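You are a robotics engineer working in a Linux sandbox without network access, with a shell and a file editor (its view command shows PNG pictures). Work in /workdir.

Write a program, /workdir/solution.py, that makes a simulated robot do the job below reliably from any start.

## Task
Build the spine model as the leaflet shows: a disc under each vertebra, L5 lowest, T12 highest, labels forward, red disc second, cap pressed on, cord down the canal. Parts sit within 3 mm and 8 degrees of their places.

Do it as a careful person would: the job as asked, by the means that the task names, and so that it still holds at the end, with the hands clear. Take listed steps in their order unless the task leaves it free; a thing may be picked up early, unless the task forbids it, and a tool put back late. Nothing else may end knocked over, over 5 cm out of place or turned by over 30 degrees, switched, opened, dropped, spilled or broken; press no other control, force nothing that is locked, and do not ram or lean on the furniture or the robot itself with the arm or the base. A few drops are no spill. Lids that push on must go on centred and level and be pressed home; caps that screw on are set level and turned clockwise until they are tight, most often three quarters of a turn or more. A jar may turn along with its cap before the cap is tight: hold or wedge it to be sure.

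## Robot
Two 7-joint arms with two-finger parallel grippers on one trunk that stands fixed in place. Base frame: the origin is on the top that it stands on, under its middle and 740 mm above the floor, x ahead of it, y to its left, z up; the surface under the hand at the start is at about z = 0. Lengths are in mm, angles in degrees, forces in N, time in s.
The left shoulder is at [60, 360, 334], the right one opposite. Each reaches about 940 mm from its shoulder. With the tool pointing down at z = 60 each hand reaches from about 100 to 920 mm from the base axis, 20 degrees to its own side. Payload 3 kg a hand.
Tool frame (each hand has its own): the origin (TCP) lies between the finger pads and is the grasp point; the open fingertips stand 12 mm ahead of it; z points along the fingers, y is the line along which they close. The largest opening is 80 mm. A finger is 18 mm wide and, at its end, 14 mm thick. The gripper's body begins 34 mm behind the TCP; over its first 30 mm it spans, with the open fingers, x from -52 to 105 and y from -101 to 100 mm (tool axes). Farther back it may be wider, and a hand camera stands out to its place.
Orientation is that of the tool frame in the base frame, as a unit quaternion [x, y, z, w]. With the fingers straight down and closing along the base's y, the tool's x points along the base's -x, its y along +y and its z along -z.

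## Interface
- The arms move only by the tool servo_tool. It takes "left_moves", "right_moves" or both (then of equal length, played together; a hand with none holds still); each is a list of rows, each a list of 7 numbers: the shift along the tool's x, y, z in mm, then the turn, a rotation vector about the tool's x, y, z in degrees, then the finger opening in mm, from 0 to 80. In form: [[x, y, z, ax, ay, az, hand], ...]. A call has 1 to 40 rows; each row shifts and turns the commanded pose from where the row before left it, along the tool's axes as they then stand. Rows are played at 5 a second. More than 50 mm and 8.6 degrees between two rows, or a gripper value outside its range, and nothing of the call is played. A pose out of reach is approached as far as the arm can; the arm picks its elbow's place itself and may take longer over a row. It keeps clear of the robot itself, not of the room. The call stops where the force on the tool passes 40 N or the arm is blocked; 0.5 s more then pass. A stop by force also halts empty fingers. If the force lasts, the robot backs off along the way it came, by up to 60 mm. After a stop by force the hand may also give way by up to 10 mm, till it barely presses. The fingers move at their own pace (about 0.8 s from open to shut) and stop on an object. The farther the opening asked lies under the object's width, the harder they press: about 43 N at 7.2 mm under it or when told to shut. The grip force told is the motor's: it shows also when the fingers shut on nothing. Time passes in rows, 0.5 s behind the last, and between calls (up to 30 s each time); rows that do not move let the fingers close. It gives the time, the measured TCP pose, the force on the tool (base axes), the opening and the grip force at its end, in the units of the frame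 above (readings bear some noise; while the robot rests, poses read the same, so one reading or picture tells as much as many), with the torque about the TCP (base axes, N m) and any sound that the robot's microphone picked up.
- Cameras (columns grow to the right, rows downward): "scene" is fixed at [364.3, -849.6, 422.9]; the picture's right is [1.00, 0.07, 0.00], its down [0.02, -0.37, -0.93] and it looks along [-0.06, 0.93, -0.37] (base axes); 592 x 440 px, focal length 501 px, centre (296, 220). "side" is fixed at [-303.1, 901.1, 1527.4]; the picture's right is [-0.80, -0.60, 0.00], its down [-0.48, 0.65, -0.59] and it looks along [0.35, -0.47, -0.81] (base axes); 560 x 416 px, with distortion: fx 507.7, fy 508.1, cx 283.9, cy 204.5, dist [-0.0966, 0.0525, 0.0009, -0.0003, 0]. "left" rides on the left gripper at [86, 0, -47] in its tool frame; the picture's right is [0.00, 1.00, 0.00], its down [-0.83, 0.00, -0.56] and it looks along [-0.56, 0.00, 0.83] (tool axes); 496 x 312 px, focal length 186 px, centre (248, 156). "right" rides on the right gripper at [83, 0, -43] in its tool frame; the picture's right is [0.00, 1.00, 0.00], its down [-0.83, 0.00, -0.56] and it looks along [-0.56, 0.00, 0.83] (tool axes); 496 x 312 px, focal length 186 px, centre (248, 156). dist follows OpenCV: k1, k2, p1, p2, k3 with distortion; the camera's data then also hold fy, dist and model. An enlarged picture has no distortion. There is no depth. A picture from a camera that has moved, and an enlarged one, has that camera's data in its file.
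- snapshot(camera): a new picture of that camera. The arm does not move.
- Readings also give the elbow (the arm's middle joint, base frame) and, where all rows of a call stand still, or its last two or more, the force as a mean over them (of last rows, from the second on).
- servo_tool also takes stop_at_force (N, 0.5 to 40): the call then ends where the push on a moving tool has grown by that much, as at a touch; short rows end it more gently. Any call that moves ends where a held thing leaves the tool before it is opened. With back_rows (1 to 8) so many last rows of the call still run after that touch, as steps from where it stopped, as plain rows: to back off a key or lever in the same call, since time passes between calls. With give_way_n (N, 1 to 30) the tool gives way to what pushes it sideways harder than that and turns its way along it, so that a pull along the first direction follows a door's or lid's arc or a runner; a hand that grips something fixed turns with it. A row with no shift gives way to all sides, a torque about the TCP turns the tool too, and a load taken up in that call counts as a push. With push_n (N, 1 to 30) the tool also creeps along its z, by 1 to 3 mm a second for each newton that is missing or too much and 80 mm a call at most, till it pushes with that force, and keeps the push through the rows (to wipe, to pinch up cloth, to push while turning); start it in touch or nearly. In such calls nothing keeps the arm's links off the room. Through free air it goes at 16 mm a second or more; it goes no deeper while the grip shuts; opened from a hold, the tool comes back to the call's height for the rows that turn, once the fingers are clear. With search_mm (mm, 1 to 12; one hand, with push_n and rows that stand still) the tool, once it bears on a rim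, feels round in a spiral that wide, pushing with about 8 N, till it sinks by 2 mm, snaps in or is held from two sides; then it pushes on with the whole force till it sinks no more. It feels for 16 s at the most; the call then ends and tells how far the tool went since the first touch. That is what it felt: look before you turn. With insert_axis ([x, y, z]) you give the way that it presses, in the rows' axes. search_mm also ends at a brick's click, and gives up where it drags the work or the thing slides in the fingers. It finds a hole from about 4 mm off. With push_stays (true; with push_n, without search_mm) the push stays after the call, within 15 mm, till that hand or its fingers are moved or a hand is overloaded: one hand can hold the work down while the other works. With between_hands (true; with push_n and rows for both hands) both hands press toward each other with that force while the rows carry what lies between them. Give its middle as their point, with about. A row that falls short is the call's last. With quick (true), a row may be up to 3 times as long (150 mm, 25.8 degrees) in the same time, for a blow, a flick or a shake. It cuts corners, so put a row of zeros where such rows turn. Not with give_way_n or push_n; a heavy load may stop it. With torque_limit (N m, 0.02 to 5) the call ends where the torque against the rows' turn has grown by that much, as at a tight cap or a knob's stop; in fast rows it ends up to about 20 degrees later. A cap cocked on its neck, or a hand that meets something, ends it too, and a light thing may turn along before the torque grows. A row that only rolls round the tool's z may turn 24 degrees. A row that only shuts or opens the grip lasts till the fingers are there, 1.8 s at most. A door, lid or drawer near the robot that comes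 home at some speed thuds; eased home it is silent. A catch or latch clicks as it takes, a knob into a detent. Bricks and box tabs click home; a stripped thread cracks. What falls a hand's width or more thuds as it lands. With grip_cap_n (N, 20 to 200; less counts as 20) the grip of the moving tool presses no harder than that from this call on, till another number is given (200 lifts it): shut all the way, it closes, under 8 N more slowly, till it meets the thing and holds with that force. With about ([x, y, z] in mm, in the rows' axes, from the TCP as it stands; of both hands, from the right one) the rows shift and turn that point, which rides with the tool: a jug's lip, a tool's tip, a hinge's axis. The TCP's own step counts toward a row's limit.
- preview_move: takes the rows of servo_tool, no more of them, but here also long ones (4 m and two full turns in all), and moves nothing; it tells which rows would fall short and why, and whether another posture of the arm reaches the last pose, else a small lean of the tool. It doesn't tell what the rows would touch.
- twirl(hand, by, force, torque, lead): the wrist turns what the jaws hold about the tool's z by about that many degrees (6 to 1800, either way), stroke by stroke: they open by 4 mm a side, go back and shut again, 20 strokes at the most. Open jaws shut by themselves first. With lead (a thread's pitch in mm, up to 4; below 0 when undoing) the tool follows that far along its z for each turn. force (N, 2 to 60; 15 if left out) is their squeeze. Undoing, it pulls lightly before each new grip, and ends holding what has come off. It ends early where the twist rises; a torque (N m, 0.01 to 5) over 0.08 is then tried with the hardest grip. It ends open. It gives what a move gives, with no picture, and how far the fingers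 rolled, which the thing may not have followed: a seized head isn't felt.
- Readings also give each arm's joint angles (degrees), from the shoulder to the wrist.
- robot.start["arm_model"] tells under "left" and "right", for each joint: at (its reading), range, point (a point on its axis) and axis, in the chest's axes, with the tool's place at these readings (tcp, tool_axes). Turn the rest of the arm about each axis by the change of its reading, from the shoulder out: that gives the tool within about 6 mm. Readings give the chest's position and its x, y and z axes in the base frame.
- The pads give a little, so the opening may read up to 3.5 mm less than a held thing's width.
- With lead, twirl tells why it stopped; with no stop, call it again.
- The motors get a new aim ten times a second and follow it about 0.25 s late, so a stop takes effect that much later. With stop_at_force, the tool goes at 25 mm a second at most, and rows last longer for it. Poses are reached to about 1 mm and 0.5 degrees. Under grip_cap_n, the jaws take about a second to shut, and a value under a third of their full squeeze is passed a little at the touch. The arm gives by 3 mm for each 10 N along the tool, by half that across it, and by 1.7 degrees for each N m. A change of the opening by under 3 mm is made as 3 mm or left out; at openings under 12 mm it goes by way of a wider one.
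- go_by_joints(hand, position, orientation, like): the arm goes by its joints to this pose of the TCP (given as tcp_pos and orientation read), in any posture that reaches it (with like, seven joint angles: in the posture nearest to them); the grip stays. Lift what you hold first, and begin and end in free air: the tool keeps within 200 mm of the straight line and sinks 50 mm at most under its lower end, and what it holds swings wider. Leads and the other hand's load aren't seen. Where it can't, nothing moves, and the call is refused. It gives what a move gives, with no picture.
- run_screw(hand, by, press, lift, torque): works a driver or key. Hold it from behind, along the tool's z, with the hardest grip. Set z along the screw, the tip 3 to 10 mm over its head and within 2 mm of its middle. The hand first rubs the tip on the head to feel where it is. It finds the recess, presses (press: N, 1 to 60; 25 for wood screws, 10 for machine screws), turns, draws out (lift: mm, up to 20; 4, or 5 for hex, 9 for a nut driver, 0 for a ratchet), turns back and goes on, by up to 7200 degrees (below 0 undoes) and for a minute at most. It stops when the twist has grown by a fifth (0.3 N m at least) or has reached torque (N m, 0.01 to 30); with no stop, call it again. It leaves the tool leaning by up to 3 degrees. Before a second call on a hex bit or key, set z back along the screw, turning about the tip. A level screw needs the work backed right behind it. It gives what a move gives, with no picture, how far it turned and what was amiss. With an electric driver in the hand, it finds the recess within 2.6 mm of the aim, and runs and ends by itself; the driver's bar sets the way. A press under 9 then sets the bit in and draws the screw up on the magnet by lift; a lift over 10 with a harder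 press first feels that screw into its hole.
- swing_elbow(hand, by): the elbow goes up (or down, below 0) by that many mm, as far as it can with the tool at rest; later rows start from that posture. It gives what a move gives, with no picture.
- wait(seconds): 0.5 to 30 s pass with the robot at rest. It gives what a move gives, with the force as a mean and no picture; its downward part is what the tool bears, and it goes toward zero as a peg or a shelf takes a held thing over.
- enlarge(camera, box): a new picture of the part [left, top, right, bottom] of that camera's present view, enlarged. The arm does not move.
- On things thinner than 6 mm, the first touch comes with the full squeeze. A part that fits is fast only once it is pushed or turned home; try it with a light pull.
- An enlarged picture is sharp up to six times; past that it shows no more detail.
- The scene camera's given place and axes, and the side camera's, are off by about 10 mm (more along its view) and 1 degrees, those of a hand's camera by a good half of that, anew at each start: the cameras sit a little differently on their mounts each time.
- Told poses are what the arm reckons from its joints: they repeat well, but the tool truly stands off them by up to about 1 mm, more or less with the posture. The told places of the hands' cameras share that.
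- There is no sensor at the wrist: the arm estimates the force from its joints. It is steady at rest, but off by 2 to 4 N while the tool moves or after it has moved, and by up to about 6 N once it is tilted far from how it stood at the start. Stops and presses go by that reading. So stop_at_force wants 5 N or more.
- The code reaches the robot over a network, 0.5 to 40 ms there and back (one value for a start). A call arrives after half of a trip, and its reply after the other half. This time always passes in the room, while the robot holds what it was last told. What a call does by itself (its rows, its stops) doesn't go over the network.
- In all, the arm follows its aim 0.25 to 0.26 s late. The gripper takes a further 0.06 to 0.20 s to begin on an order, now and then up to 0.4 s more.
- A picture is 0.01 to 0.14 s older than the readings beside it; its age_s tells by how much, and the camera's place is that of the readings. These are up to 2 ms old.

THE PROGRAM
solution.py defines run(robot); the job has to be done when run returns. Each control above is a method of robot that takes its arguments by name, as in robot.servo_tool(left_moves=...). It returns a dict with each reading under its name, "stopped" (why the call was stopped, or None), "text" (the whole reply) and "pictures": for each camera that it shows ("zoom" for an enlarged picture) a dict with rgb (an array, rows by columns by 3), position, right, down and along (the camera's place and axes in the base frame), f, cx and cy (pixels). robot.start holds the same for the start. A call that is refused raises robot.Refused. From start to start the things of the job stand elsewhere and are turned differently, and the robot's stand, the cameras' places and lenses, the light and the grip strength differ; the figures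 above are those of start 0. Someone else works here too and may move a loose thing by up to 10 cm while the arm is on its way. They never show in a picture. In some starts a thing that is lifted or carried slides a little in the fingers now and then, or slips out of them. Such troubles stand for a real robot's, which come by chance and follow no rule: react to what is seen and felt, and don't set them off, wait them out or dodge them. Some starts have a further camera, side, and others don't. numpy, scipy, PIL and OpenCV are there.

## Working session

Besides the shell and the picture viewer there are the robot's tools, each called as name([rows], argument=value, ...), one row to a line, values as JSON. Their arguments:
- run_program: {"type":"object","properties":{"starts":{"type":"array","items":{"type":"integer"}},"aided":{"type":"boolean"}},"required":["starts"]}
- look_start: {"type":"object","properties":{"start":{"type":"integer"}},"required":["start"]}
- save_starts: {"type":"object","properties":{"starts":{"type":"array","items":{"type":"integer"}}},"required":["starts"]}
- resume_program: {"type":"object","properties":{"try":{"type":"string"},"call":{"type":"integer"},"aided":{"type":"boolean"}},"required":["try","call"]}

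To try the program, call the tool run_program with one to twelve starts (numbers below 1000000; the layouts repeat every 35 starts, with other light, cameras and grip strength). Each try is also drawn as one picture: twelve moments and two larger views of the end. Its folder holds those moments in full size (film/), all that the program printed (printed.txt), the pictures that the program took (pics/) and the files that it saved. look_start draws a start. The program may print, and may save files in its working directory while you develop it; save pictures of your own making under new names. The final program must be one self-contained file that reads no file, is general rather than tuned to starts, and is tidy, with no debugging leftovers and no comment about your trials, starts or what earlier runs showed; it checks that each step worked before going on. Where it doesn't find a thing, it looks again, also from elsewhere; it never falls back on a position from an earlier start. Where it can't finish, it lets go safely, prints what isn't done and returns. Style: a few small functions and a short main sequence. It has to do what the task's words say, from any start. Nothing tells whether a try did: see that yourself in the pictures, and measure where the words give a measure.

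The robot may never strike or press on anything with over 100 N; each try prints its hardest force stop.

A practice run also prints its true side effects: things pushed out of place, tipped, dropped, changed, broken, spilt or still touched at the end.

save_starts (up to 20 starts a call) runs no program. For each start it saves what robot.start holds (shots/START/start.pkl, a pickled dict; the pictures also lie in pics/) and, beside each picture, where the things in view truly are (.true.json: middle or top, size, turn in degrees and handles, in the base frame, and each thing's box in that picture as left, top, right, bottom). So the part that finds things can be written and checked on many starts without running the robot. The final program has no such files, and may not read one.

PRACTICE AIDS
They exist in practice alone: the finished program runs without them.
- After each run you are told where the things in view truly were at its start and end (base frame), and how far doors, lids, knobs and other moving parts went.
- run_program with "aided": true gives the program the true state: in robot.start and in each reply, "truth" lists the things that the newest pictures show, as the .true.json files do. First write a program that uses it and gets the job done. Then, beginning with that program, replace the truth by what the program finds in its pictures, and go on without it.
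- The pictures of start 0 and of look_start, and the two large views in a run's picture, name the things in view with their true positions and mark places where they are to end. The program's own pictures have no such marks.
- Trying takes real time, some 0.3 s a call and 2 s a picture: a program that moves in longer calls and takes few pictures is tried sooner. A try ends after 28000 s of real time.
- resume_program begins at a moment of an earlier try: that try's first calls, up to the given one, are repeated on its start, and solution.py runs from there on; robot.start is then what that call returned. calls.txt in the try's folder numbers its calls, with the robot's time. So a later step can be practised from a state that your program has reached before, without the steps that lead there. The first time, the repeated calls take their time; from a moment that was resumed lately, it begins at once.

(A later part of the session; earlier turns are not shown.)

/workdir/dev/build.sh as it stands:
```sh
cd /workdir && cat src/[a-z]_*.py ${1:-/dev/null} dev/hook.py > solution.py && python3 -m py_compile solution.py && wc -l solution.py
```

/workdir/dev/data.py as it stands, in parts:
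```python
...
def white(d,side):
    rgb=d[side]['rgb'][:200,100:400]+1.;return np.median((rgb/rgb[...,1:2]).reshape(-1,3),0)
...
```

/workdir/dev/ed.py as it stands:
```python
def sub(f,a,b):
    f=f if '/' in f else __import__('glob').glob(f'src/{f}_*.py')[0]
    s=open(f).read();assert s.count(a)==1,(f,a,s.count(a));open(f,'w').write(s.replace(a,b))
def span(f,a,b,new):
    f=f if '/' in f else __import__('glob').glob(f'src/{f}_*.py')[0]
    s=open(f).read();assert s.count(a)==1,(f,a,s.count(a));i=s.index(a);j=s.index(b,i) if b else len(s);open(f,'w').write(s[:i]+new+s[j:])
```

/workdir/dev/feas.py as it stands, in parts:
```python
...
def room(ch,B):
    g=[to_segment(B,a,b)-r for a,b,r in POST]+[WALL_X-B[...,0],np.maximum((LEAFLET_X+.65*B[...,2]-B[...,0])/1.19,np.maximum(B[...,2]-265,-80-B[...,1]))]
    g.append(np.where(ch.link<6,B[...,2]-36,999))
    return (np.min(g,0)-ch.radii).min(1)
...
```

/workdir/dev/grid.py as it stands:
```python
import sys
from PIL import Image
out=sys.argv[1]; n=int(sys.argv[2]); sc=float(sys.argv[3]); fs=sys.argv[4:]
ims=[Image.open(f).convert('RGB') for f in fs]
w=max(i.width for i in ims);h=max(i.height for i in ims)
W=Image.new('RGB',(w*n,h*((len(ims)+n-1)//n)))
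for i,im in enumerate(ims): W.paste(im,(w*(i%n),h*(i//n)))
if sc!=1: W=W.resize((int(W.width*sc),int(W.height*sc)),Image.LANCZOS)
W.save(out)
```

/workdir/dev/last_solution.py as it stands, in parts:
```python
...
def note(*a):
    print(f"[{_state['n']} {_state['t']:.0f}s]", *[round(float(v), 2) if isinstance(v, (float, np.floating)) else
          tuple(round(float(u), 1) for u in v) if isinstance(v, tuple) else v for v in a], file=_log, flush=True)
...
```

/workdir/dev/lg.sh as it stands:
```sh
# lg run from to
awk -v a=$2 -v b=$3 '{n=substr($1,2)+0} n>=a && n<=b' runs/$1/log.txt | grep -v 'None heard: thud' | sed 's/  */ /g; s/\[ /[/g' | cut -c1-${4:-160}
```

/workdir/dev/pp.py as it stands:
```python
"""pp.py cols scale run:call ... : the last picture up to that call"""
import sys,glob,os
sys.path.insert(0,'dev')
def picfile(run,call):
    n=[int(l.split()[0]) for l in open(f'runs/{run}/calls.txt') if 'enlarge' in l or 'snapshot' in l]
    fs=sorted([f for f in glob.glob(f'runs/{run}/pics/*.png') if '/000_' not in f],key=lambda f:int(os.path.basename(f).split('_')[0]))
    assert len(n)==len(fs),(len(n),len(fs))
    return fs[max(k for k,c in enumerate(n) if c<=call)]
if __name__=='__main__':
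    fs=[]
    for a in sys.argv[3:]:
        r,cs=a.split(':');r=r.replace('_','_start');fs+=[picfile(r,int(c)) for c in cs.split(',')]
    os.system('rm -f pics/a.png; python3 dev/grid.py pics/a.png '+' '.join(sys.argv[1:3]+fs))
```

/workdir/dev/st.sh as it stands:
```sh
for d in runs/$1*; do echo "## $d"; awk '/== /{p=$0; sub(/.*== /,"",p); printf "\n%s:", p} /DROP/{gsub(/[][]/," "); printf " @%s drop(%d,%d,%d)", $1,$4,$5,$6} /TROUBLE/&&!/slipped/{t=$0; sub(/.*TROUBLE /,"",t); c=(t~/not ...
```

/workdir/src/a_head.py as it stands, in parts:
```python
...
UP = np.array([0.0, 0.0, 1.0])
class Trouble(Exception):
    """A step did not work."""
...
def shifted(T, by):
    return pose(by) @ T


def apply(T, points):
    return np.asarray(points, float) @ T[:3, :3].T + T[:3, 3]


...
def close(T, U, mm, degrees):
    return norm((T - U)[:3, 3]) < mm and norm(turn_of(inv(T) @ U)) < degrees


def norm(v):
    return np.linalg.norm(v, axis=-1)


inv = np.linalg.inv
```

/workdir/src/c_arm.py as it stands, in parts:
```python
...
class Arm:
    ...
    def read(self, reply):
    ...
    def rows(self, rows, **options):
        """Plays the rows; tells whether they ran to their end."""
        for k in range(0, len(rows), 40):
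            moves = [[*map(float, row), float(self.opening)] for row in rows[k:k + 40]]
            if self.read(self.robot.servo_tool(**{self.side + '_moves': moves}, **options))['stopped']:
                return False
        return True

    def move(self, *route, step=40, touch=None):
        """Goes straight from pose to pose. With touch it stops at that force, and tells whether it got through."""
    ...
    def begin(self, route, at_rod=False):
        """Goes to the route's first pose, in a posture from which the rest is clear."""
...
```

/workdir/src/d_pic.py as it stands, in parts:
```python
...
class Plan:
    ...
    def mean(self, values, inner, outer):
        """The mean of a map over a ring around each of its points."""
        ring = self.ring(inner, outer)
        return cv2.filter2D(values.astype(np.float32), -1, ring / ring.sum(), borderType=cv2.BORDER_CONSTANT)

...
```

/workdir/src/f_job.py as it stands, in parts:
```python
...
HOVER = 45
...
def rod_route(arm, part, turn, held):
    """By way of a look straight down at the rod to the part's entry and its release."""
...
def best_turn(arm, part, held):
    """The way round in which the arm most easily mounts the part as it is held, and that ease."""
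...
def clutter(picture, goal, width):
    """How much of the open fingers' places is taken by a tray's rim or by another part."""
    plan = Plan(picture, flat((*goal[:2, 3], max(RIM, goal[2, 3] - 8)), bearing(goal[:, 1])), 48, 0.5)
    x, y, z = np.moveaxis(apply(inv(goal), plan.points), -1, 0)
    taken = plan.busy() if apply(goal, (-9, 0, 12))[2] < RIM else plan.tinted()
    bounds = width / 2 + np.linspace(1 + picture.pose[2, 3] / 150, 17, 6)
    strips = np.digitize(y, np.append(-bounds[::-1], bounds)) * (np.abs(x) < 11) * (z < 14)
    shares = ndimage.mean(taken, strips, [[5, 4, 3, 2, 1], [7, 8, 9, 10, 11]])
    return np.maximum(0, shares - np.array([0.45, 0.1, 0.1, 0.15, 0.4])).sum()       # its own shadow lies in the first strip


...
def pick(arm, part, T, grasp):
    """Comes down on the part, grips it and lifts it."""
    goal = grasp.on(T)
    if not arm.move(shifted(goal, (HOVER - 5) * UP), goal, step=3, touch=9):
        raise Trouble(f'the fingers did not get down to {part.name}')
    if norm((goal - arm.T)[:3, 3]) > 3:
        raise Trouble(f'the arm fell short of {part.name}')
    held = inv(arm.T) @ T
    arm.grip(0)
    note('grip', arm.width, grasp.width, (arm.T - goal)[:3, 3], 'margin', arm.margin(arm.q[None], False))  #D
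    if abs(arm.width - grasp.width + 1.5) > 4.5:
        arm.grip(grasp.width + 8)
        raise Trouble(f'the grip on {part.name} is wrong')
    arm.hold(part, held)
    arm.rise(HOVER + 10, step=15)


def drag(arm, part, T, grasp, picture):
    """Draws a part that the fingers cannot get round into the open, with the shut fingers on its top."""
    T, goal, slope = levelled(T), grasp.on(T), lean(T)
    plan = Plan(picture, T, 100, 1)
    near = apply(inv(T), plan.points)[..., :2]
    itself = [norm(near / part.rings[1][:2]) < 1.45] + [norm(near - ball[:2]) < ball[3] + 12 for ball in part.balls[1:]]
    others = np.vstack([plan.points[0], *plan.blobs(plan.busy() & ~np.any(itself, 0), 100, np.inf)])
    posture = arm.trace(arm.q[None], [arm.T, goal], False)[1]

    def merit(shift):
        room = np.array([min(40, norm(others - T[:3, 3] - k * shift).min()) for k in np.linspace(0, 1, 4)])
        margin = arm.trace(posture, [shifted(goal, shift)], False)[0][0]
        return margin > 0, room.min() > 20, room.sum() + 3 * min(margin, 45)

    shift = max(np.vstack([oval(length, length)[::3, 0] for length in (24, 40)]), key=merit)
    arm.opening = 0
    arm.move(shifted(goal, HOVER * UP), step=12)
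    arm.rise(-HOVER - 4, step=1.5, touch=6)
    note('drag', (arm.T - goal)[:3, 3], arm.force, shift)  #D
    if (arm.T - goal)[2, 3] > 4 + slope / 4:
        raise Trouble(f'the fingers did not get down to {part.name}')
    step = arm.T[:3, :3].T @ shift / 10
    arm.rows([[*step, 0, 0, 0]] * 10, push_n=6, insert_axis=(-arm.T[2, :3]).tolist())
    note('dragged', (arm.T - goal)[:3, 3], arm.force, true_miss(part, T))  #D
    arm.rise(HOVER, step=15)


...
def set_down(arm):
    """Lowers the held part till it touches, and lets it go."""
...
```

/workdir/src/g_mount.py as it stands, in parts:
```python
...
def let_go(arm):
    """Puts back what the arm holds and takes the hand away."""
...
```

View /workdir/pics/a.png

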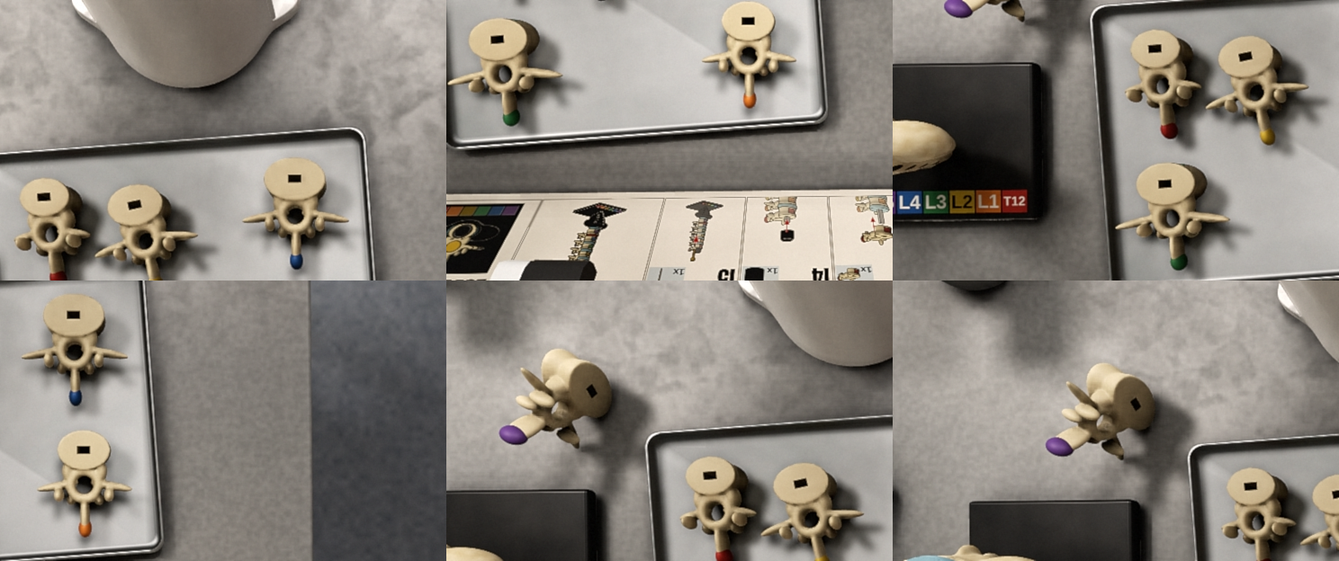

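```bash
cd /workdir && cat > solution.py <<'EOF'
def run(robot):
    s=robot.start
    print([s['left_'+k] for k in ('tcp_pos','orientation','grip_width','joint angles')])
    for k in range(3):
        s=robot.wait(seconds=1);print(s['left_grip_width'])
EOF
```

```text
(no output)
```

resume_program(try="026_start22", call=126)

```text
start 22: the program ran to its end; ended at 137 s after 3 calls; force stops 0; side effects: vertebra l5 is still touched; picture: runs/031_start22/film.png
truly, at the start (base frame, mm): sacrum stand middle [299.0, 74.0, 161.0], turned 90.0 degrees; spinal disc middle [226.0, -256.0, 9.0], turned -93.0 degrees; purple-tipped vertebra middle [355.0, 362.0, 20.0], turned -81.0 degrees; bulging disc middle [306.0, -205.0, 9.0], turned -108.0 degrees; blue-tipped vertebra middle [242.0, 451.0, 20.0], turned -90.0 degrees; spinal disc middle [253.0, -127.0, 9.0], turned -98.0 degrees; green-tipped vertebra middle [362.0, 260.0, 20.0], turned -86.0 degrees; spinal disc middle [292.0, -270.0, 9.0], turned -93.0 degrees; yellow-tipped vertebra middle [248.0, 355.0, 20.0], turned -81.0 degrees; spinal disc middle [240.0, -191.0, 9.0], turned -108.0 degrees; orange-tipped vertebra middle [350.0, 458.0, 20.0], turned -90.0 degrees; spinal disc middle [320.0, -141.0, 9.0], turned -98.0 degrees; red-tipped vertebra middle [255.0, 253.0, 20.0], turned -86.0 degrees; spinal cord rod middle [380.0, -244.0, 18.0], turned 168.0 degrees; end cap middle [231.0, -381.0, 12.0], turned 150.0 degrees; health booklet middle [684.0, -76.0, 388.0], turned -90.0 degrees
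truly, at the end (base frame, mm): sacrum stand middle [299.0, 74.0, 161.0], turned 90.0 degrees; spinal disc middle [226.0, -256.0, 9.0], turned -93.0 degrees; purple-tipped vertebra middle [300.0, 109.0, 383.0], turned 120.0 degrees; bulging disc middle [306.0, -205.0, 9.0], turned -108.0 degrees; blue-tipped vertebra middle [242.0, 451.0, 20.0], turned -90.0 degrees; spinal disc middle [253.0, -127.0, 9.0], turned -98.0 degrees; green-tipped vertebra middle [362.0, 260.0, 20.0], turned -86.0 degrees; spinal disc middle [309.0, 74.0, 105.0], turned -91.0 degrees; yellow-tipped vertebra middle [261.0, 328.0, 20.0], turned -79.0 degrees; spinal disc middle [240.0, -191.0, 9.0], turned -108.0 degrees; orange-tipped vertebra middle [350.0, 458.0, 20.0], turned -90.0 degrees; spinal disc middle [320.0, -141.0, 9.0], turned -98.0 degrees; red-tipped vertebra middle [255.0, 253.0, 20.0], turned -86.0 degrees; spinal cord rod middle [380.0, -244.0, 18.0], turned 168.0 degrees; end cap middle [231.0, -381.0, 12.0], turned 150.0 degrees; health booklet middle [684.0, 99.0, 388.0], turned -90.0 degrees
[[323.2, 122.4, 392.7], [0.928, 0.247, 0.271, -0.06], 51.2, [45.4, -41.6, 9.8, 151.5, -27.7, 66.5, -86.6]]
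51.2
51.2
51.2
```

```bash
cd /workdir && cat > dev/carry.py <<'EOF'
import glob,re,sys,numpy as np
for pat in sys.argv[1:]:
  for d in sorted(glob.glob(f'runs/{pat}')):
    o=[];t0=None
    for l in open(d+'/log.txt'):
        m=re.match(r'\[(\d+) (\d+)s\] (\S+)',l)
        if not m: continue
        if m[3]=='grip': t0=int(m[2]);sw=0
        if m[3]=='way' and t0: sw+=1
        if t0 and (m[3]=='rod' or 'slipped' in l): o.append(f"{int(m[2])-t0}{'s'*sw}{'!' if 'slipped' in l else ''}");t0=None
        if m[3]=='set': t0=None
    print(d[5:].replace('start',''),*o)
EOF
python3 dev/carry.py '020*' '021*' '025*' '026*'
```

```text
020_10 12s 13s 14s 15s 14ss
020_11 8 13s 18s 19s 9s 15s 19s 15s 9s 11s 6 13s 14s
020_13 8 7 15s
020_31 8 14s 6 18s 7 15s 14s 18s 6 14s 16s 12s 15s
020_32 7 7 12s 16s 6 12s 13s 14s 6 8
020_7 15s 6 8 14s 7 6 6 11s 10s 7 9s 6 13s
020_8 12s 7 17s 22s 13s 7 17s 13s 12s 6 16s 11s 7
020_9 9 12s 12s 4s! 10s 6 8 7 15s 10s 8 8s 13s 9
021_10 11s 11s 8 14s 10s 8 10s 15s 11s 14s 15s 16s 8s
021_12 14s 7 6 16s 7 11s 10s 13s 10s 7 14s 16s 10s
021_13 7 8 14s 19s 11s 8s 14s 15s 9s 7 15s 23s 7
021_14 11s 14s 14s 15s 15s 13s 13s 13s 11s 13s 16s 19s 11s
021_15 9 8 8 17s 8 10 11s 13s 6 14s 7 12s 9s
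021_16 7 2! 8 8s 17s 13s 14s 11s 13s 11s 8 15s 8s 13s
021_17 9 7 11s 15s 11s 10s 7 13s 7 7 10s 11s 10s
021_32 7 7 10s 17s 6 15s 6 16s 13s 7
025_25 9s 6 19ss 15s 16s 6 2! 15s 13s 8s 7 12s 11s 6
025_26 21s 6 17s 6 8s 6 9s 9s 18s 6 9s 5 9s
025_27 9 6 14s 7 6 6 9s 7 8s 6 10s 8 7
025_28 20s 6 7 7 9s 10s 11s 6 18s 7 14s 3s! 12s 12s
025_29 12s 6 12s 15s 6 6 9s 14ss 8s 7 17s 9s 10s
025_30
025_34 10s 6 13s 12s 7 6 6 9s 14s 6 11s 13s 7
025_67 19s 7 13s 15s 9s 16s 9s 13s 12s 8 16s 13s 9s
026_18 7 15s 6 15s 6 16s 19s 14s 5s! 10s 7 11s 16s 7
026_19 7 16s 8 1! 16s 23ss 16s 6 15s 18s 24ss 10s!
026_20 8 6 14s 18s 6 10s 7 15s 16s 8 10s 15s 7
026_21 7 8 11s 14s 6 6 7 1! 11s 17s 8 16s 12s 11s
026_22 7 10s!
026_23 7 16s 18ss 22ss 11s 17s 6 13s 6 12s 6 12s 6
026_24 8 13s 17s 17s 8s 18s 6 13s 15s 12s 15s 17s 8
026_30 7 7 7 12s 10s 6 6 9s 8s 7 9s 9s 8
026_33 8 16s 6 16s 18s 15s 6 15s 6 18s 7 15s 8
```

```bash
cd /workdir && cat > dev/stress.py <<'EOF'
_drop = dict(d=None); _rows, _step, _mount = Arm.rows, Arm.step_to, mount
def _now(s):
    _drop['d'] = None; note('DROP', s.T[:3, 3], apply(inv(s.room.stand), s.T[:3, 3]))
    s.robot.servo_tool(**{s.side + '_moves': [[0] * 6 + [min(80, s.width + 14)]]})
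    s.read(s.robot.servo_tool(**{s.side + '_moves': [[0] * 7]}))
def _r(s, rows, **o):
    if not (s.part and _drop['d']) or o: return _rows(s, rows, **o)
    k = int(_drop['d'] / 0.2) + 1
    if k > len(rows):
        _drop['d'] -= 0.2 * len(rows); return _rows(s, rows)
    _rows(s, rows[:k]); _now(s)
def _s(s, q):
    r = _step(s, q)
    if s.part and _drop['d']:
        _drop['d'] -= 1
        if _drop['d'] <= 0: _now(s)
    return r
Arm.rows, Arm.step_to = _r, _s
_rng = None; _lost = [0]
def mount(arm, part):
    global _rng
    _rng = _rng or np.random.default_rng(int(arm.white[0] * 1e5))
    _drop['d'] = _rng.uniform(0.7, 3.5); part.top -= _lost[0] * isinstance(part, Disc)
    if isinstance(part, Cord) and _lost[0]:
        globals()['in_place'] = lambda *a: True
        def _put(arm, part): arm.begin(rod_route(arm, part, best_turn(arm, part, arm.load)[0], arm.load), at_rod=True); note('TROUBLE held'); set_down(arm); arm.room.seen[part.name] = arm.room.stand[:3, 3]
        globals()['put'] = _put
    try: _mount(arm, part)
    except Trouble as t:
        note('FAILED', t); _lost[0] += getattr(part, 'height', 0); let_go(arm); let_go(arm.other)
ATTEMPTS = 7
EOF
sh dev/build.sh dev/stress.py
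```

```text
1456 solution.py
```

run_program(starts=[37,38,41], aided=true)

```text
start 37: the program ran to its end; ended at 2144 s after 2851 calls; force stops 0; side effects: none; picture: runs/032_start37/film.png
truly, at the start (base frame, mm): sacrum stand middle [204.0, 35.0, 161.0], turned -80.0 degrees; spinal disc middle [214.0, -297.0, 9.0], turned -4.0 degrees; purple-tipped vertebra middle [359.0, 344.0, 20.0], turned -85.0 degrees; bulging disc middle [301.0, -206.0, 9.0], turned -96.0 degrees; blue-tipped vertebra middle [252.0, 441.0, 20.0], turned -94.0 degrees; spinal disc middle [233.0, -140.0, 9.0], turned -86.0 degrees; green-tipped vertebra middle [358.0, 242.0, 20.0], turned -90.0 degrees; spinal disc middle [301.0, -272.0, 9.0], turned -81.0 degrees; yellow-tipped vertebra middle [251.0, 345.0, 20.0], turned -85.0 degrees; spinal disc middle [233.0, -206.0, 9.0], turned -96.0 degrees; orange-tipped vertebra middle [360.0, 440.0, 20.0], turned -94.0 degrees; spinal disc middle [301.0, -140.0, 9.0], turned -86.0 degrees; red-tipped vertebra middle [251.0, 243.0, 20.0], turned -90.0 degrees; spinal cord rod middle [381.0, -228.0, 18.0], turned 180.0 degrees; end cap middle [265.0, -330.0, 16.0], turned -90.0 degrees; health booklet middle [684.0, -76.0, 388.0], turned -90.0 degrees
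truly, at the end (base frame, mm): sacrum stand middle [204.0, 35.0, 161.0], turned -80.0 degrees; spinal disc middle [214.0, -297.0, 9.0], turned -4.0 degrees; purple-tipped vertebra middle [219.0, 38.0, 116.0], turned -81.0 degrees; bulging disc middle [193.0, 34.0, 129.0], turned 100.0 degrees; blue-tipped vertebra middle [219.0, 38.0, 149.0], turned -80.0 degrees; spinal disc middle [233.0, -140.0, 9.0], turned -86.0 degrees; green-tipped vertebra middle [470.0, 108.0, 43.0], turned -34.0 degrees; spinal disc middle [229.0, 35.0, 30.0], turned -166.0 degrees; yellow-tipped vertebra middle [386.0, 125.0, 15.0], turned -42.0 degrees; spinal disc middle [233.0, -206.0, 9.0], turned -96.0 degrees; orange-tipped vertebra middle [220.0, 38.0, 173.0], turned -80.0 degrees; spinal disc middle [300.0, -140.0, 9.0], turned -86.0 degrees; red-tipped vertebra middle [220.0, 38.0, 203.0], turned 100.0 degrees; spinal cord rod middle [324.0, -185.0, 18.0], turned -144.0 degrees; end cap middle [406.0, -121.0, 17.0], turned 112.0 degrees; health booklet middle [684.0, 274.0, 388.0], turned -90.0 degrees
  return sum / np.asanyarray(count).astype(np.float64)
The spine model is built.

start 38: the program ran to its end; ended at 1864 s after 1989 calls; force stops 0; side effects: none; picture: runs/032_start38/film.png
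truly, at the start (base frame, mm): sacrum stand middle [237.0, 35.0, 161.0], turned -115.0 degrees; spinal disc middle [236.0, -265.0, 9.0], turned -84.0 degrees; purple-tipped vertebra middle [357.0, 373.0, 20.0], turned -84.0 degrees; bulging disc middle [307.0, -203.0, 9.0], turned -99.0 degrees; blue-tipped vertebra middle [247.0, 467.0, 20.0], turned -93.0 degrees; spinal disc middle [243.0, -134.0, 9.0], turned -89.0 degrees; green-tipped vertebra middle [359.0, 270.0, 20.0], turned -89.0 degrees; spinal disc middle [304.0, -269.0, 9.0], turned -84.0 degrees; yellow-tipped vertebra middle [250.0, 371.0, 20.0], turned -84.0 degrees; spinal disc middle [239.0, -200.0, 9.0], turned -99.0 degrees; orange-tipped vertebra middle [356.0, 469.0, 20.0], turned -93.0 degrees; spinal disc middle [311.0, -137.0, 9.0], turned -89.0 degrees; red-tipped vertebra middle [252.0, 268.0, 20.0], turned -89.0 degrees; spinal cord rod middle [386.0, -230.0, 18.0], turned 177.0 degrees; end cap middle [213.0, -333.0, 16.0], turned 23.0 degrees; health booklet middle [684.0, -76.0, 388.0], turned -90.0 degrees
truly, at the end (base frame, mm): sacrum stand middle [237.0, 36.0, 161.0], turned -114.0 degrees; spinal disc middle [228.0, 40.0, 207.0], turned -113.0 degrees; purple-tipped vertebra middle [251.0, 30.0, 125.0], turned -114.0 degrees; bulging disc middle [228.0, 40.0, 139.0], turned 69.0 degrees; blue-tipped vertebra middle [252.0, 29.0, 159.0], turned -115.0 degrees; spinal disc middle [228.0, 40.0, 240.0], turned 66.0 degrees; green-tipped vertebra middle [251.0, 29.0, 193.0], turned -116.0 degrees; spinal disc middle [228.0, 40.0, 274.0], turned 66.0 degrees; yellow-tipped vertebra middle [252.0, 29.0, 227.0], turned -116.0 degrees; spinal disc middle [228.0, 40.0, 173.0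], turned -117.0 degrees; orange-tipped vertebra middle [253.0, 29.0, 261.0], turned -114.0 degrees; spinal disc middle [228.0, 41.0, 105.0], turned -114.0 degrees; red-tipped vertebra middle [212.0, 182.0, 28.0], turned 169.0 degrees; spinal cord rod middle [419.0, -139.0, 17.0], turned 179.0 degrees; end cap middle [341.0, -289.0, 17.0], turned 93.0 degrees; health booklet middle [684.0, 274.0, 388.0], turned -90.0 degrees
  return sum / np.asanyarray(count).astype(np.float64)
The spine model is built.

start 41: the program ran to its end; ended at 2380 s after 2669 calls; force stops 1, the hardest at 40 N; side effects: none; picture: runs/032_start41/film.png
truly, at the start (base frame, mm): sacrum stand middle [205.0, -158.0, 161.0], turned 159.0 degrees; spinal disc middle [106.0, -503.0, 5.0], turned 46.0 degrees; purple-tipped vertebra middle [357.0, 159.0, 20.0], turned -83.0 degrees; bulging disc middle [313.0, -411.0, 9.0], turned -94.0 degrees; blue-tipped vertebra middle [247.0, 252.0, 20.0], turned -92.0 degrees; spinal disc middle [243.0, -348.0, 9.0], turned -84.0 degrees; green-tipped vertebra middle [361.0, 57.0, 20.0], turned -88.0 degrees; spinal disc middle [316.0, -477.0, 9.0], turned -79.0 degrees; yellow-tipped vertebra middle [250.0, 156.0, 20.0], turned -83.0 degrees; spinal disc middle [245.0, -414.0, 9.0], turned -94.0 degrees; orange-tipped vertebra middle [383.0, 316.0, 21.0], turned 5.0 degrees; spinal disc middle [310.0, -345.0, 9.0], turned -84.0 degrees; red-tipped vertebra middle [258.0, 38.0, 20.0], turned 28.0 degrees; spinal cord rod middle [394.0, -429.0, 18.0], turned -178.0 degrees; end cap middle [282.0, -536.0, 16.0], turned -88.0 degrees; health booklet middle [684.0, -101.0, 388.0], turned -90.0 degrees
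truly, at the end (base frame, mm): sacrum stand middle [205.0, -157.0, 161.0], turned 159.0 degrees; spinal disc middle [208.0, -148.0, 241.0], turned 159.0 degrees; purple-tipped vertebra middle [200.0, -172.0, 125.0], turned 160.0 degrees; bulging disc middle [209.0, -147.0, 139.0], turned 159.0 degrees; blue-tipped vertebra middle [200.0, -172.0, 159.0], turned 159.0 degrees; spinal disc middle [209.0, -148.0, 207.0], turned -22.0 degrees; green-tipped vertebra middle [200.0, -172.0, 193.0], turned 160.0 degrees; spinal disc middle [209.0, -147.0, 105.0], turned 159.0 degrees; yellow-tipped vertebra middle [199.0, -172.0, 226.0], turned 158.0 degrees; spinal disc middle [209.0, -148.0, 173.0], turned 158.0 degrees; orange-tipped vertebra middle [201.0, -173.0, 257.0], turned -17.0 degrees; spinal disc middle [209.0, -148.0, 278.0], turned -17.0 degrees; red-tipped vertebra middle [430.0, 33.0, 20.0], turned 87.0 degrees; spinal cord rod middle [301.0, -121.0, 8.0], turned -149.0 degrees; end cap middle [209.0, -148.0, 317.0], turned -108.0 degrees; health booklet middle [684.0, 74.0, 388.0], turned -90.0 degrees
  return sum / np.asanyarray(count).astype(np.float64)
The spine model is built.
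```

```bash
cd /workdir && sh dev/st.sh 032
```

```text
## runs/032_start37

a blue disc: @80 drop(235,44,389) reach96 reach121 reach146 reach171 reach196 reach221 FAILED
L5: @239 drop(299,198,380)
the red disc: @303 drop(198,42,392)
L4: @392 drop(317,111,176)
a blue disc: reach450 reach475 reach500 reach525 reach550 reach575 reach600 FAILED
L3: @619 drop(266,50,398) see713 see805 see897 see989 see1081 see1173 FAILED
a blue disc: reach1182 reach1207 reach1232 reach1257 reach1282 reach1308 reach1333 FAILED
L2: @1363 drop(278,104,332) reach1379 reach1392 reach1409 reach1423 reach1440 reach1454 FAILED
a blue disc: reach1463 reach1489 reach1514 reach1539 reach1564 reach1589 reach1614 FAILED
L1: @1632 drop(352,432,140) S1660
a blue disc: reach1733 reach1759 reach1784 reach1810 reach1835 reach1861 reach1886 FAILED
T12: @1934 drop(233,99,398) reach2032 gone2054 gone2107 see2204 FAILED
the cap: @2222 drop(251,-190,315) see2316 see2408 see2500 see2592 see2684 see2776 FAILED
the cord: @2798 drop(334,-198,92) held2833
## runs/032_start38

a blue disc: @91 drop(291,-170,237)
L5: @162 drop(331,369,84)
the red disc: @224 drop(286,-55,389) S247
L4: @321 drop(337,412,116) down346 down366 down394
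a blue disc: @452 drop(251,-157,305) D488
L3: @544 drop(328,254,121)
a blue disc: @607 drop(406,-56,240)
L2: @718 drop(227,368,70) D753
a blue disc: @819 drop(379,-148,114)
L1: @896 drop(290,172,397) S922
a blue disc: @992 drop(233,-99,81)
T12: @1072 drop(236,208,230) gone1105 gone1133 gone1160 gone1185 gone1208 way1226 FAILED
the cap: @1249 drop(365,-243,219) see1371 reach1458 see1578 reach1651 see1776 see1896 FAILED
the cord: @1919 drop(409,-172,155) held1966
## runs/032_start41

a blue disc: @90 drop(264,-274,400)
L5: @177 drop(316,119,150) down198
the red disc: @268 drop(476,-444,192)
L4: @349 drop(377,288,440) D385
a blue disc: @441 drop(304,-450,119)
L3: @507 drop(387,52,126)
a blue disc: @592 drop(346,-339,125)
L2: @689 drop(304,68,118)
a blue disc: @774 drop(231,-130,391)
L1: D882 @904 drop(318,45,179) reach959 D1036 D1111 D1193 FORCE1267 D1267 D1340 round1341 D1426 reach1435 D1492 D1554 D1596
a blue disc: @1759 drop(246,-39,321) down1790 down1820 D1850 down1869
T12: @1940 drop(344,-31,314) see2061 gone2118 gone2147 reach2192 see2311 reach2355 FAILED
the cap: @2371 drop(284,-536,87)
the cord: @2452 drop(378,-126,230) held2518 way2518 held2544 way2544 held2630 way2630
```

```bash
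cd /workdir && ls runs | tail -4 && sh dev/lg.sh 032_start41 870 1440 150 | grep -E 'pick|drag|limit|short' | cut -c1-130 | head -40; python3 dev/pp.py 4 0.75 032_37:1379,1975,2054,2245 032_38:1105,1270,344 032_41:1030,1262,2118,1788,2500
```

```text
031_start22
032_start37
032_start38
032_start41
[879 1043s] pick [388.21 287.4 28.33] [1.05 -0.14] 6.74 0.9 TRUE[-0.1 0.2 0.7] yaw-1 tilt1
[881 1052s] drag [1.16 0.01 0.64] [-1.2 -0.8 2.3] [-16.97 16.97 0. ]
[882 1054s] dragged [-16.04 16.51 0.74] [0.6 -5.4 7.4] TRUE[-7.1 9.2 0.4] yaw2 tilt1
[898 1072s] pick [380.22 295.11 28.87] [0.52 -0.01] 8.61 0.87 TRUE[-0.1 0.6 0.4] yaw0 tilt1
[924 1105s] pick [344.85 29.73 26.98] [-1.07 -1.89] -46.41 0.84 TRUE[-0.3 0.1 2. ] yaw0 tilt0
[1033 1154s] pick [191.15 -54.72 29.26] [24.9 5.8] 179.43 0.68 TRUE[-0.8 -0.5 -7.3] yaw2 tilt155
[1035 1164s] drag [0.63 0.2 3.86] [0.8 0.1 -1.8] [-6.21 23.18 0. ]
[1036 1167s] dragged [-5.57 23. 0.26] [0.7 0.7 -1.7] TRUE[3. -13.2 1.2] yaw1 tilt157
[1108 1191s] pick [190.34 -38.27 27.9 ] [15.31 -18.73] 179.12 0.73 TRUE[-0.1 0.5 -5.4] yaw1 tilt157
[1110 1203s] drag [0.05 -0.65 1.82] [1.4 1.1 -1.4] [20.78 -12. 0. ]
[1111 1205s] dragged [20.55 -9.35 1.72] [-1.9 5.2 7. ] TRUE[-19.3 11.9 2.6] yaw2 tilt157
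[1181 1232s] pick [211.03 -47.5 30.08] [13.68 -20.79] -178.52 0.76 TRUE[-0.3 0. -6.8] yaw-0 tilt157
[1186 1240s] pick [211.03 -47.44 30.77] [14.13 -21.25] -178.64 0.74 TRUE[-0.7 -0.2 -7.7] yaw-0 tilt157
[1190 1247s] pick [211.3 -47.5 29.84] [14.25 -20.55] -179.07 0.75 TRUE[-0.2 -0. -6.9] yaw0 tilt157
[1192 1260s] drag [-0.5 0.17 1.68] [0.4 -0.4 -1.9] [16.97 -16.97 0. ]
[1193 1262s] dragged [16.7 -15.23 1.78] [0.3 4. 5.8] TRUE[-19. 18.3 -0.3] yaw18 tilt156
[1264 1286s] pick [224.17 -63.17 29.3 ] [12.2 -21.79] -161.22 0.7 TRUE[-0.5 0.4 -6.4] yaw1 tilt156
[1266 1299s] drag [0.02 0.44 1.92] [0.5 0. -1.9] [-34.64 20. 0. ]
[1267 1300s] ! servo_tool stopped in row 4 (right hand): the force on the tool passed its limit at 40 N (the readings are from aft
[1267 1300s] dragged [-8.08 5.14 1.52] [0.8 0.4 -2.3] TRUE[6.3 0.8 0.2] yaw3 tilt156
[1337 1323s] pick [218.53 -62.96 32.61] [13.97 -22.8 ] -156.96 0.8 TRUE[-1.6 -1.2 -10.2] yaw-1 tilt156
[1339 1336s] drag [0.54 -0.04 -1.48] [-0.4 0.3 -1. ] [-16.97 16.97 0. ]
[1340 1338s] dragged [-16.36 15.96 -1.78] [1.3 -0.5 5.2] TRUE[12.6 -18.8 -3.1] yaw-1 tilt156
[1423 1377s] pick [201.54 -47.29 32.84] [14.64 -22.97] -155.89 0.8 TRUE[-1.3 -1.9 -10.8] yaw-2 tilt156
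[1425 1388s] drag [0.57 0.65 -2.01] [0.7 1.1 -1.3] [20.78 -12. 0. ]
[1426 1391s] dragged [21.87 -10.25 -2.31] [-2.6 2.1 7.6] TRUE[-10.2 20.5 -3.3] yaw-2 tilt155
```

View /workdir/pics/a.png

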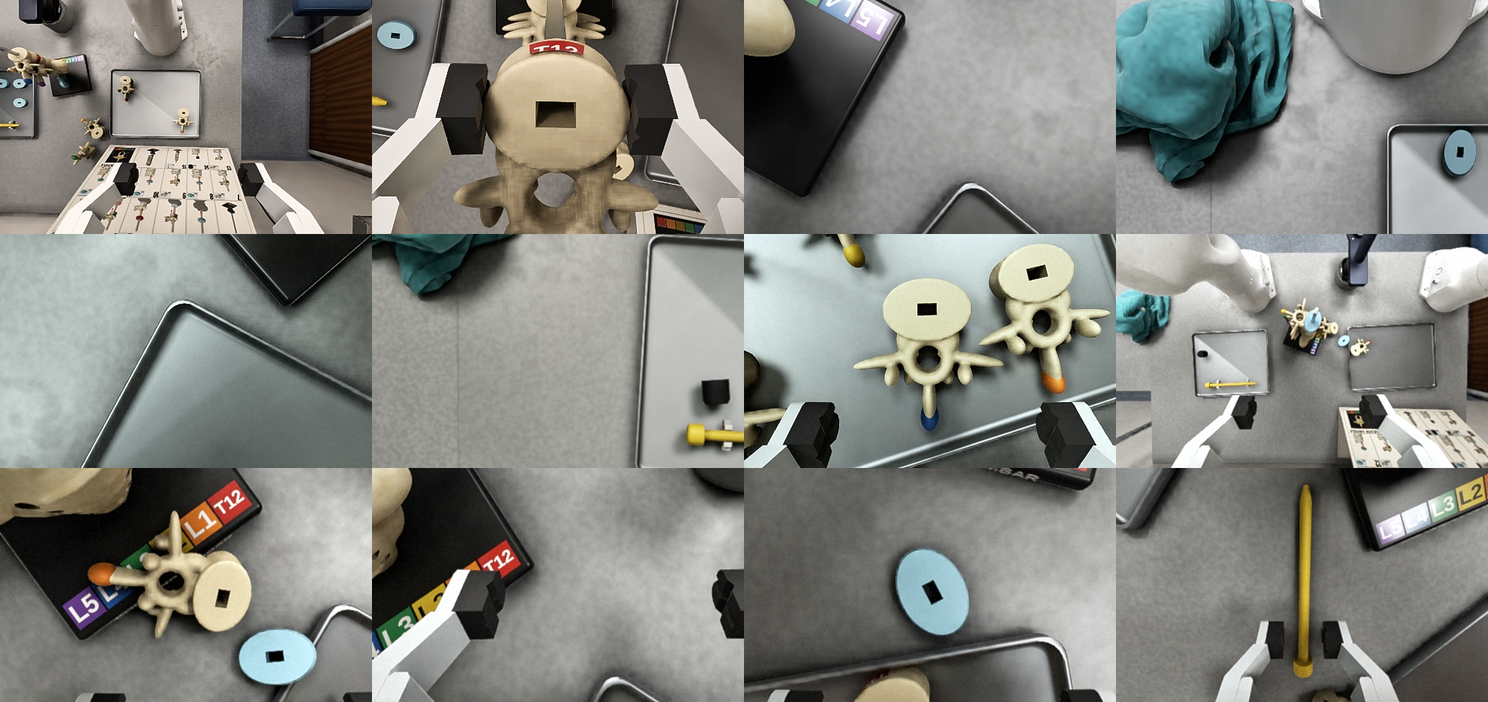

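```bash
cd /workdir && for d in runs/028* runs/032*; do awk '/ grasp /{g=$(NF-1)" "$NF; n=$4$5} / drag /{s=$0; sub(/.*\] \[/,"[",s)} / dragged /{t=$0; sub(/.*TRUE/,"",t); print substr(n,1,5),g,s,t}' $d/log.txt; done | sed 's/  */ /g; s/\[ /[/g' | cut -c1-80; sh dev/lg.sh 032_start38 340 420 | grep -E 'grasp|stopped|grip' | cut -c1-100;  sh dev/lg.sh 032_start41 1780 1870 | grep -E 'grasp|stopped|grip|pick' | cut -c1-110;  sh dev/lg.sh 032_start41 190 200 | grep -E 'grasp|stopped|grip|pick' | cut -c1-110; sh dev/lg.sh 032_start41 868 880 | grep -E 'grasp' | cut -c1-110
```

```text
ablue h100 t62 [24. 0. 0.] [-20.3 7.5 -4.6] yaw-0 tilt0
ablue h80 t62 [-20.78 -12. 0. ] [22.5 2.5 -5. ] yaw-0 tilt0
ablue h60 t55 [-12. -20.78 0. ] [5.6 7.7 -15.8] yaw-5 tilt0
ablue h160 t55 [-34.64 -20. 0. ] [-8.1 27.1 -12.2] yaw2 tilt153
ablue h160 t47 [-28.28 -28.28 0. ] [-0.1 -1.7 -0.6] yaw-1 tilt154
ablue h160 t55 [-16.97 -16.97 0. ] [1.3 1.2 -7.2] yaw-0 tilt180
ablue h180 t55 [-40. 0. 0.] [12.8 35.9 -3.9] yaw-2 tilt180
ablue h-120 t55 [-0. -24. 0.] [-21.8 -7.6 -1.3] yaw2 tilt1
ablue h-80 t34 [34.64 -20. 0. ] [-0.4 1.9 3.3] yaw-1 tilt30
ablue h-60 t34 [38.64 -10.35 0. ] [0.7 0.9 2.3] yaw-1 tilt28
L4[24 h-20 t34 [-12. -20.78 0. ] [1135 906s] dragged [-10.15 -21.16 3.54] [1.3 1
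L1[38 h-160 t47 [-20. -34.64 0. ] [-8.6 -38.5 -0.6] yaw-0 tilt0
L1[36 h20 t0 [-6.21 -23.18 0. ] [1.4 -23.9 -0.7] yaw-0 tilt0
L1[35 h-140 t34 [-16.97 16.97 0. ] [-20.3 10.7 -0.7] yaw0 tilt0
ablue h-160 t34 [28.28 28.28 0. ] [35.1 -18. 0.4] yaw-5 tilt20
L2[22 h60 t47 [34.64 20. 0. ] [-23.8 31.1 -0.4] yaw1 tilt0
L4[37 h-0 t34 [-0. -40. 0.] [44.4 9.3 -20.7] yaw6 tilt4
L1[38 h140 t34 [-16.97 16.97 0. ] [-7.1 9.2 0.4] yaw2 tilt1
L1[19 h-140 t34 [-6.21 23.18 0. ] [3. -13.2 1.2] yaw1 tilt157
L1[19 h-140 t34 [20.78 -12. 0. ] [-19.3 11.9 2.6] yaw2 tilt157
L1[21 h-160 t34 [16.97 -16.97 0. ] [-19. 18.3 -0.3] yaw18 tilt156
L1[22 h-160 t34 [-34.64 20. 0. ] [6.3 0.8 0.2] yaw3 tilt156
L1[21 h-160 t47 [-16.97 16.97 0. ] [12.6 -18.8 -3.1] yaw-1 tilt156
L1[20 h-160 t47 [20.78 -12. 0. ] [-10.2 20.5 -3.3] yaw-2 tilt155
L1[22 h180 t34 [40. 0. 0.] [2.6 3.8 -1.5] yaw1 tilt156
L1[22 h180 t47 [40. 0. 0.] [1.9 3.8 0.9] yaw3 tilt156
L1[22 h-140 t47 [40. 0. 0.] [1.8 5.2 -1.6] yaw-4 tilt157
ablue h-100 t34 [24. 0. 0.] [-7. -22.5 0.3] yaw1 tilt0
[340 387s] grasp L4 [331.8 407.35 27.8 ] -106.81 (12.0, 0.0, 1.0) 0.0 y0 h90 t34
[345 392s] grasp L4 [330.95 406.48 28.03] -106.2 (13.5, 0.0, 1.0) -1.5 y0 h90 t34
[346 396s] ! servo_tool stopped in row 15 (left hand): the force on the tool changed by as much as w
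[360 411s] grasp L4 [331.4 407.27 27.87] -106.94 (8.0, 7.0, 1.0) 4.0 y0 h90 t17
[365 417s] grasp L4 [330.85 406.76 28.08] -105.68 (9.5, 7.0, 1.0) 2.5 y0 h90 t17
[366 421s] ! servo_tool stopped in row 15 (left hand): the force on the tool changed by as much as w
[384 442s] grasp L4 [330.89 406.59 27.97] -106.11 (2.0, 1.0, 1.0) 10.0 y0 h70 t34
[393 452s] grasp L4 [330.6 406.1 28.05] -106.2 (2.9, 1.0, 1.0) 9.08 y0 h70 t34
[394 457s] ! servo_tool stopped in row 16 (left hand): the force on the tool changed by as much as w
[408 474s] grasp L4 [330.8 406.45 28.02] -106.49 (-1.0, 2.0, 1.0) 13.0 y0 h110 t34
[413 479s] grasp L4 [330.83 406.09 28.14] -106.24 (0.5, 2.0, 1.0) 11.5 y0 h110 t34
[415 486s] grip 47.1 47.2 [-0.13 -0.19 -0.44] margin [61.12]
[1781 1662s] grasp a blue disc [246.48 -34.91 13.84] 111.14 (8.0, 39.0, 1.0) 4.0 y-1 h-28 t34
[1789 1671s] pick [245.62 -31.14 9.92] [0.52 -0.06] 110.43 0.78 TRUE[-0. -0.4 0.1] yaw1 tilt0
[1789 1671s] grasp a blue disc [245.62 -31.14 9.98] 110.43 (6.5, 39.0, 1.0) 5.5 y-1 h-28 t34
[1790 1676s] ! servo_tool stopped in row 16 (right hand): the force on the tool changed by as much as was aske
[1811 1699s] grasp a blue disc [246.58 -34.43 13.84] 111.03 (3.6, 33.0, 1.0) 4.71 y-0 h-12 t34
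[1819 1709s] pick [245.45 -30.93 9.42] [-0.02 -1.22] 110.8 0.81 TRUE[-0.4 -0.5 0.6] yaw0 tilt0
[1819 1709s] grasp a blue disc [245.45 -30.93 9.86] 110.8 (1.4, 33.0, 1.0) 6.21 y-0 h-12 t34
[1820 1714s] ! servo_tool stopped in row 16 (right hand): the force on the tool changed by as much as was aske
[1842 1739s] grasp a blue disc [246.53 -34.79 13.85] 111.37 (-3.0, 73.0, 0.0) 8.0 y1 h-100 t34
[1847 1748s] pick [245.49 -31.29 8.68] [-1.07 0.16] 110.38 0.74 TRUE[0.1 -0.5 1.3] yaw1 tilt0
[1847 1748s] grasp a blue disc [245.49 -31.29 9.67] 110.38 (-1.5, 73.0, 0.0) 6.5 y1 h-100 t34
[1849 1759s] ! servo_tool stopped in row 33 (right hand): the force on the tool changed by as much as was aske
[1859 1770s] grasp a blue disc [269.6 -33.82 13.86] 111.39 (12.0, 30.0, 1.0) 0.0 y0 h-0 t34
[1868 1781s] pick [268.66 -30.33 9.39] [1.38 -0.76] 110.49 0.75 TRUE[-0.8 -0.2 0.6] yaw1 tilt0
[1868 1781s] grasp a blue disc [268.66 -30.33 9.85] 110.49 (10.5, 30.0, 1.0) 1.5 y0 h-0 t34
[1869 1786s] ! servo_tool stopped in row 18 (right hand): the force on the tool changed by as much as was aske
[192 214s] grasp L5 [319.52 116.59 27.92] -91.77 (11.6, 0.0, 1.0) 0.42 y0 h90 t34
[197 219s] pick [319.86 116.41 27.52] [2.04 -0.1 ] -91.09 0.82 TRUE[-0.1 -0.6 0.1] yaw0 tilt0
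[197 219s] grasp L5 [319.86 116.41 27.88] -91.09 (12.1, 0.0, 1.0) -0.08 y0 h90 t34
[198 223s] ! servo_tool stopped in row 14 (left hand): the force on the tool changed by as much as was asked; 
[868 1028s] grasp L1 [388.46 287.8 28.08] 6.75 (-3.0, 37.0, 0.0) 8.0 y-0 h140 t34
[879 1043s] grasp L1 [388.21 287.4 28.08] 6.74 (-1.5, 37.0, 0.0) 6.5 y-0 h140 t34
```

```bash
cd /workdir && for d in runs/028* runs/032*; do awk -v d=$d '/ grip /{g=$2} /DROP/{dr=1} /slipped/{if(!dr) print d, g, $0; dr=0}' $d/log.txt; done; sh dev/lg.sh 032_start41 924 960 130;  sh dev/lg.sh 032_start41 1600 1700 130 | grep -E 'pick|load|seat'; sh dev/lg.sh 032_start37 1940 2000 130 | grep -E 'pick|load|seat'; grep -h slipped runs/01[89]*/log.txt
```

```text
runs/028_start35 246s] [226 247s] TROUBLE L5 slipped out of the fingers
runs/032_start37 1611s] [1909 1613s] TROUBLE T12 slipped out of the fingers
runs/032_start38 836s] [685 838s] TROUBLE L2 slipped out of the fingers
runs/032_start41 1111s] [928 1114s] TROUBLE L1 slipped out of the fingers
runs/032_start41 2310s] [2657 2365s] TROUBLE the cord slipped out of the fingers
[924 1105s] pick [344.85 29.73 26.98] [-1.07 -1.89] -46.41 0.84 TRUE[-0.3 0.1 2. ] yaw0 tilt0
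[924 1105s] grasp L1 [344.85 29.73 27.74] -46.41 (13.5, 0.0, 1.0) -1.5 y0 h90 t34
[926 1111s] grip 41.3 41.64 [0.15 0.27 -0.54] margin [16.56]
[928 1114s] ! servo_tool stopped in row 6 (left hand): the held thing left the tool; the commanded pose is now the measured one
[928 1114s] TROUBLE L1 slipped out of the fingers
[928 1114s] AGAIN
[934 1122s] stand [209.08 -147.26] 158.8
[959 1127s] TROUBLE the left arm does not reach L1
[959 1127s] AGAIN
[1634 1552s] pick [225.49 -59.12 29.87] [15.51 -18.21] -160.99 0.78 TRUE[-0.3 -0.1 -7.4] yaw-0 tilt157
[1638 1558s] pick [225.51 -58.97 29.27] [12.84 -17.32] -161.81 0.73 TRUE[-0.3 1. -5.5] yaw1 tilt157
[1655 1581s] load [0.09 0.12 -0.39] [3.12 -0.52 0.68] 0.6 40.2 TRUE[-0.1 0.7 -6.2] yaw0 tilt178
[1665 1594s] seat [0.15 -0.18 0.5 ] 0.72 True
[1954 1670s] pick [224.82 156.02 26.64] [5.83 4.54] -68.84 0.87 TRUE[0.3 1.7 -4.1] yaw-0 tilt168
[1969 1689s] load [0.56 0.09 -0.19] [3.95 0.9 -0.3 ] 0.72 38.6 TRUE[-0.1 0.9 -5.8] yaw0 tilt175
[1981 1704s] seat [-0.31 -0.73 11.67] 0.63 True
[1984 1706s] seat [-0.24 -0.65 12.08] 0.63 True
[1987 1708s] seat [-0.22 -0.54 13. ] 0.65 True
[1990 1710s] seat [-0.15 -0.29 12.58] 0.74 True
[513 590s] TROUBLE L1 slipped out of the fingers
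```

```bash
cd /workdir && cat > /tmp/e.py <<'EOF'
exec(open('dev/ed.py').read())
span('f',"    if not arm.move(shifted(goal, (HOVER - 5)","    held = inv(arm.T) @ T","""    arm.move(shifted(goal, (HOVER - 5) * UP), goal, step=3, touch=9)
    if not close(arm.T, goal, 3, 3):
        note('stopped at', (arm.T - goal)[:3, 3])  #D
        raise Trouble(f'the fingers did not get down to {part.name}')
""")
sub('f',"""    shares = ndimage.mean(taken, strips, [[5, 4, 3, 2, 1], [7, 8, 9, 10, 11]])
""","""    outward = [[5, 4, 3, 2, 1], [7, 8, 9, 10, 11]]
    shares = ndimage.sum(taken, strips, outward) / np.maximum(1, ndimage.sum(strips > 0, strips, outward))
""")
sub('f',"""        return margin > 0, room.min() > 20, room.sum() + 3 * min(margin, 45)
""","""        off_stand = min(150, norm((shifted(T, shift) - arm.room.stand)[:2, 3]))
        return margin > 0, room.min() > 20, room.sum() + 3 * min(margin, 45) + 4 * off_stand
""")
sub('f',"push_n=6, insert_axis","push_n=6, stop_at_force=20, insert_axis")
EOF
python3 /tmp/e.py; sh dev/build.sh
```

```text
1427 solution.py
```

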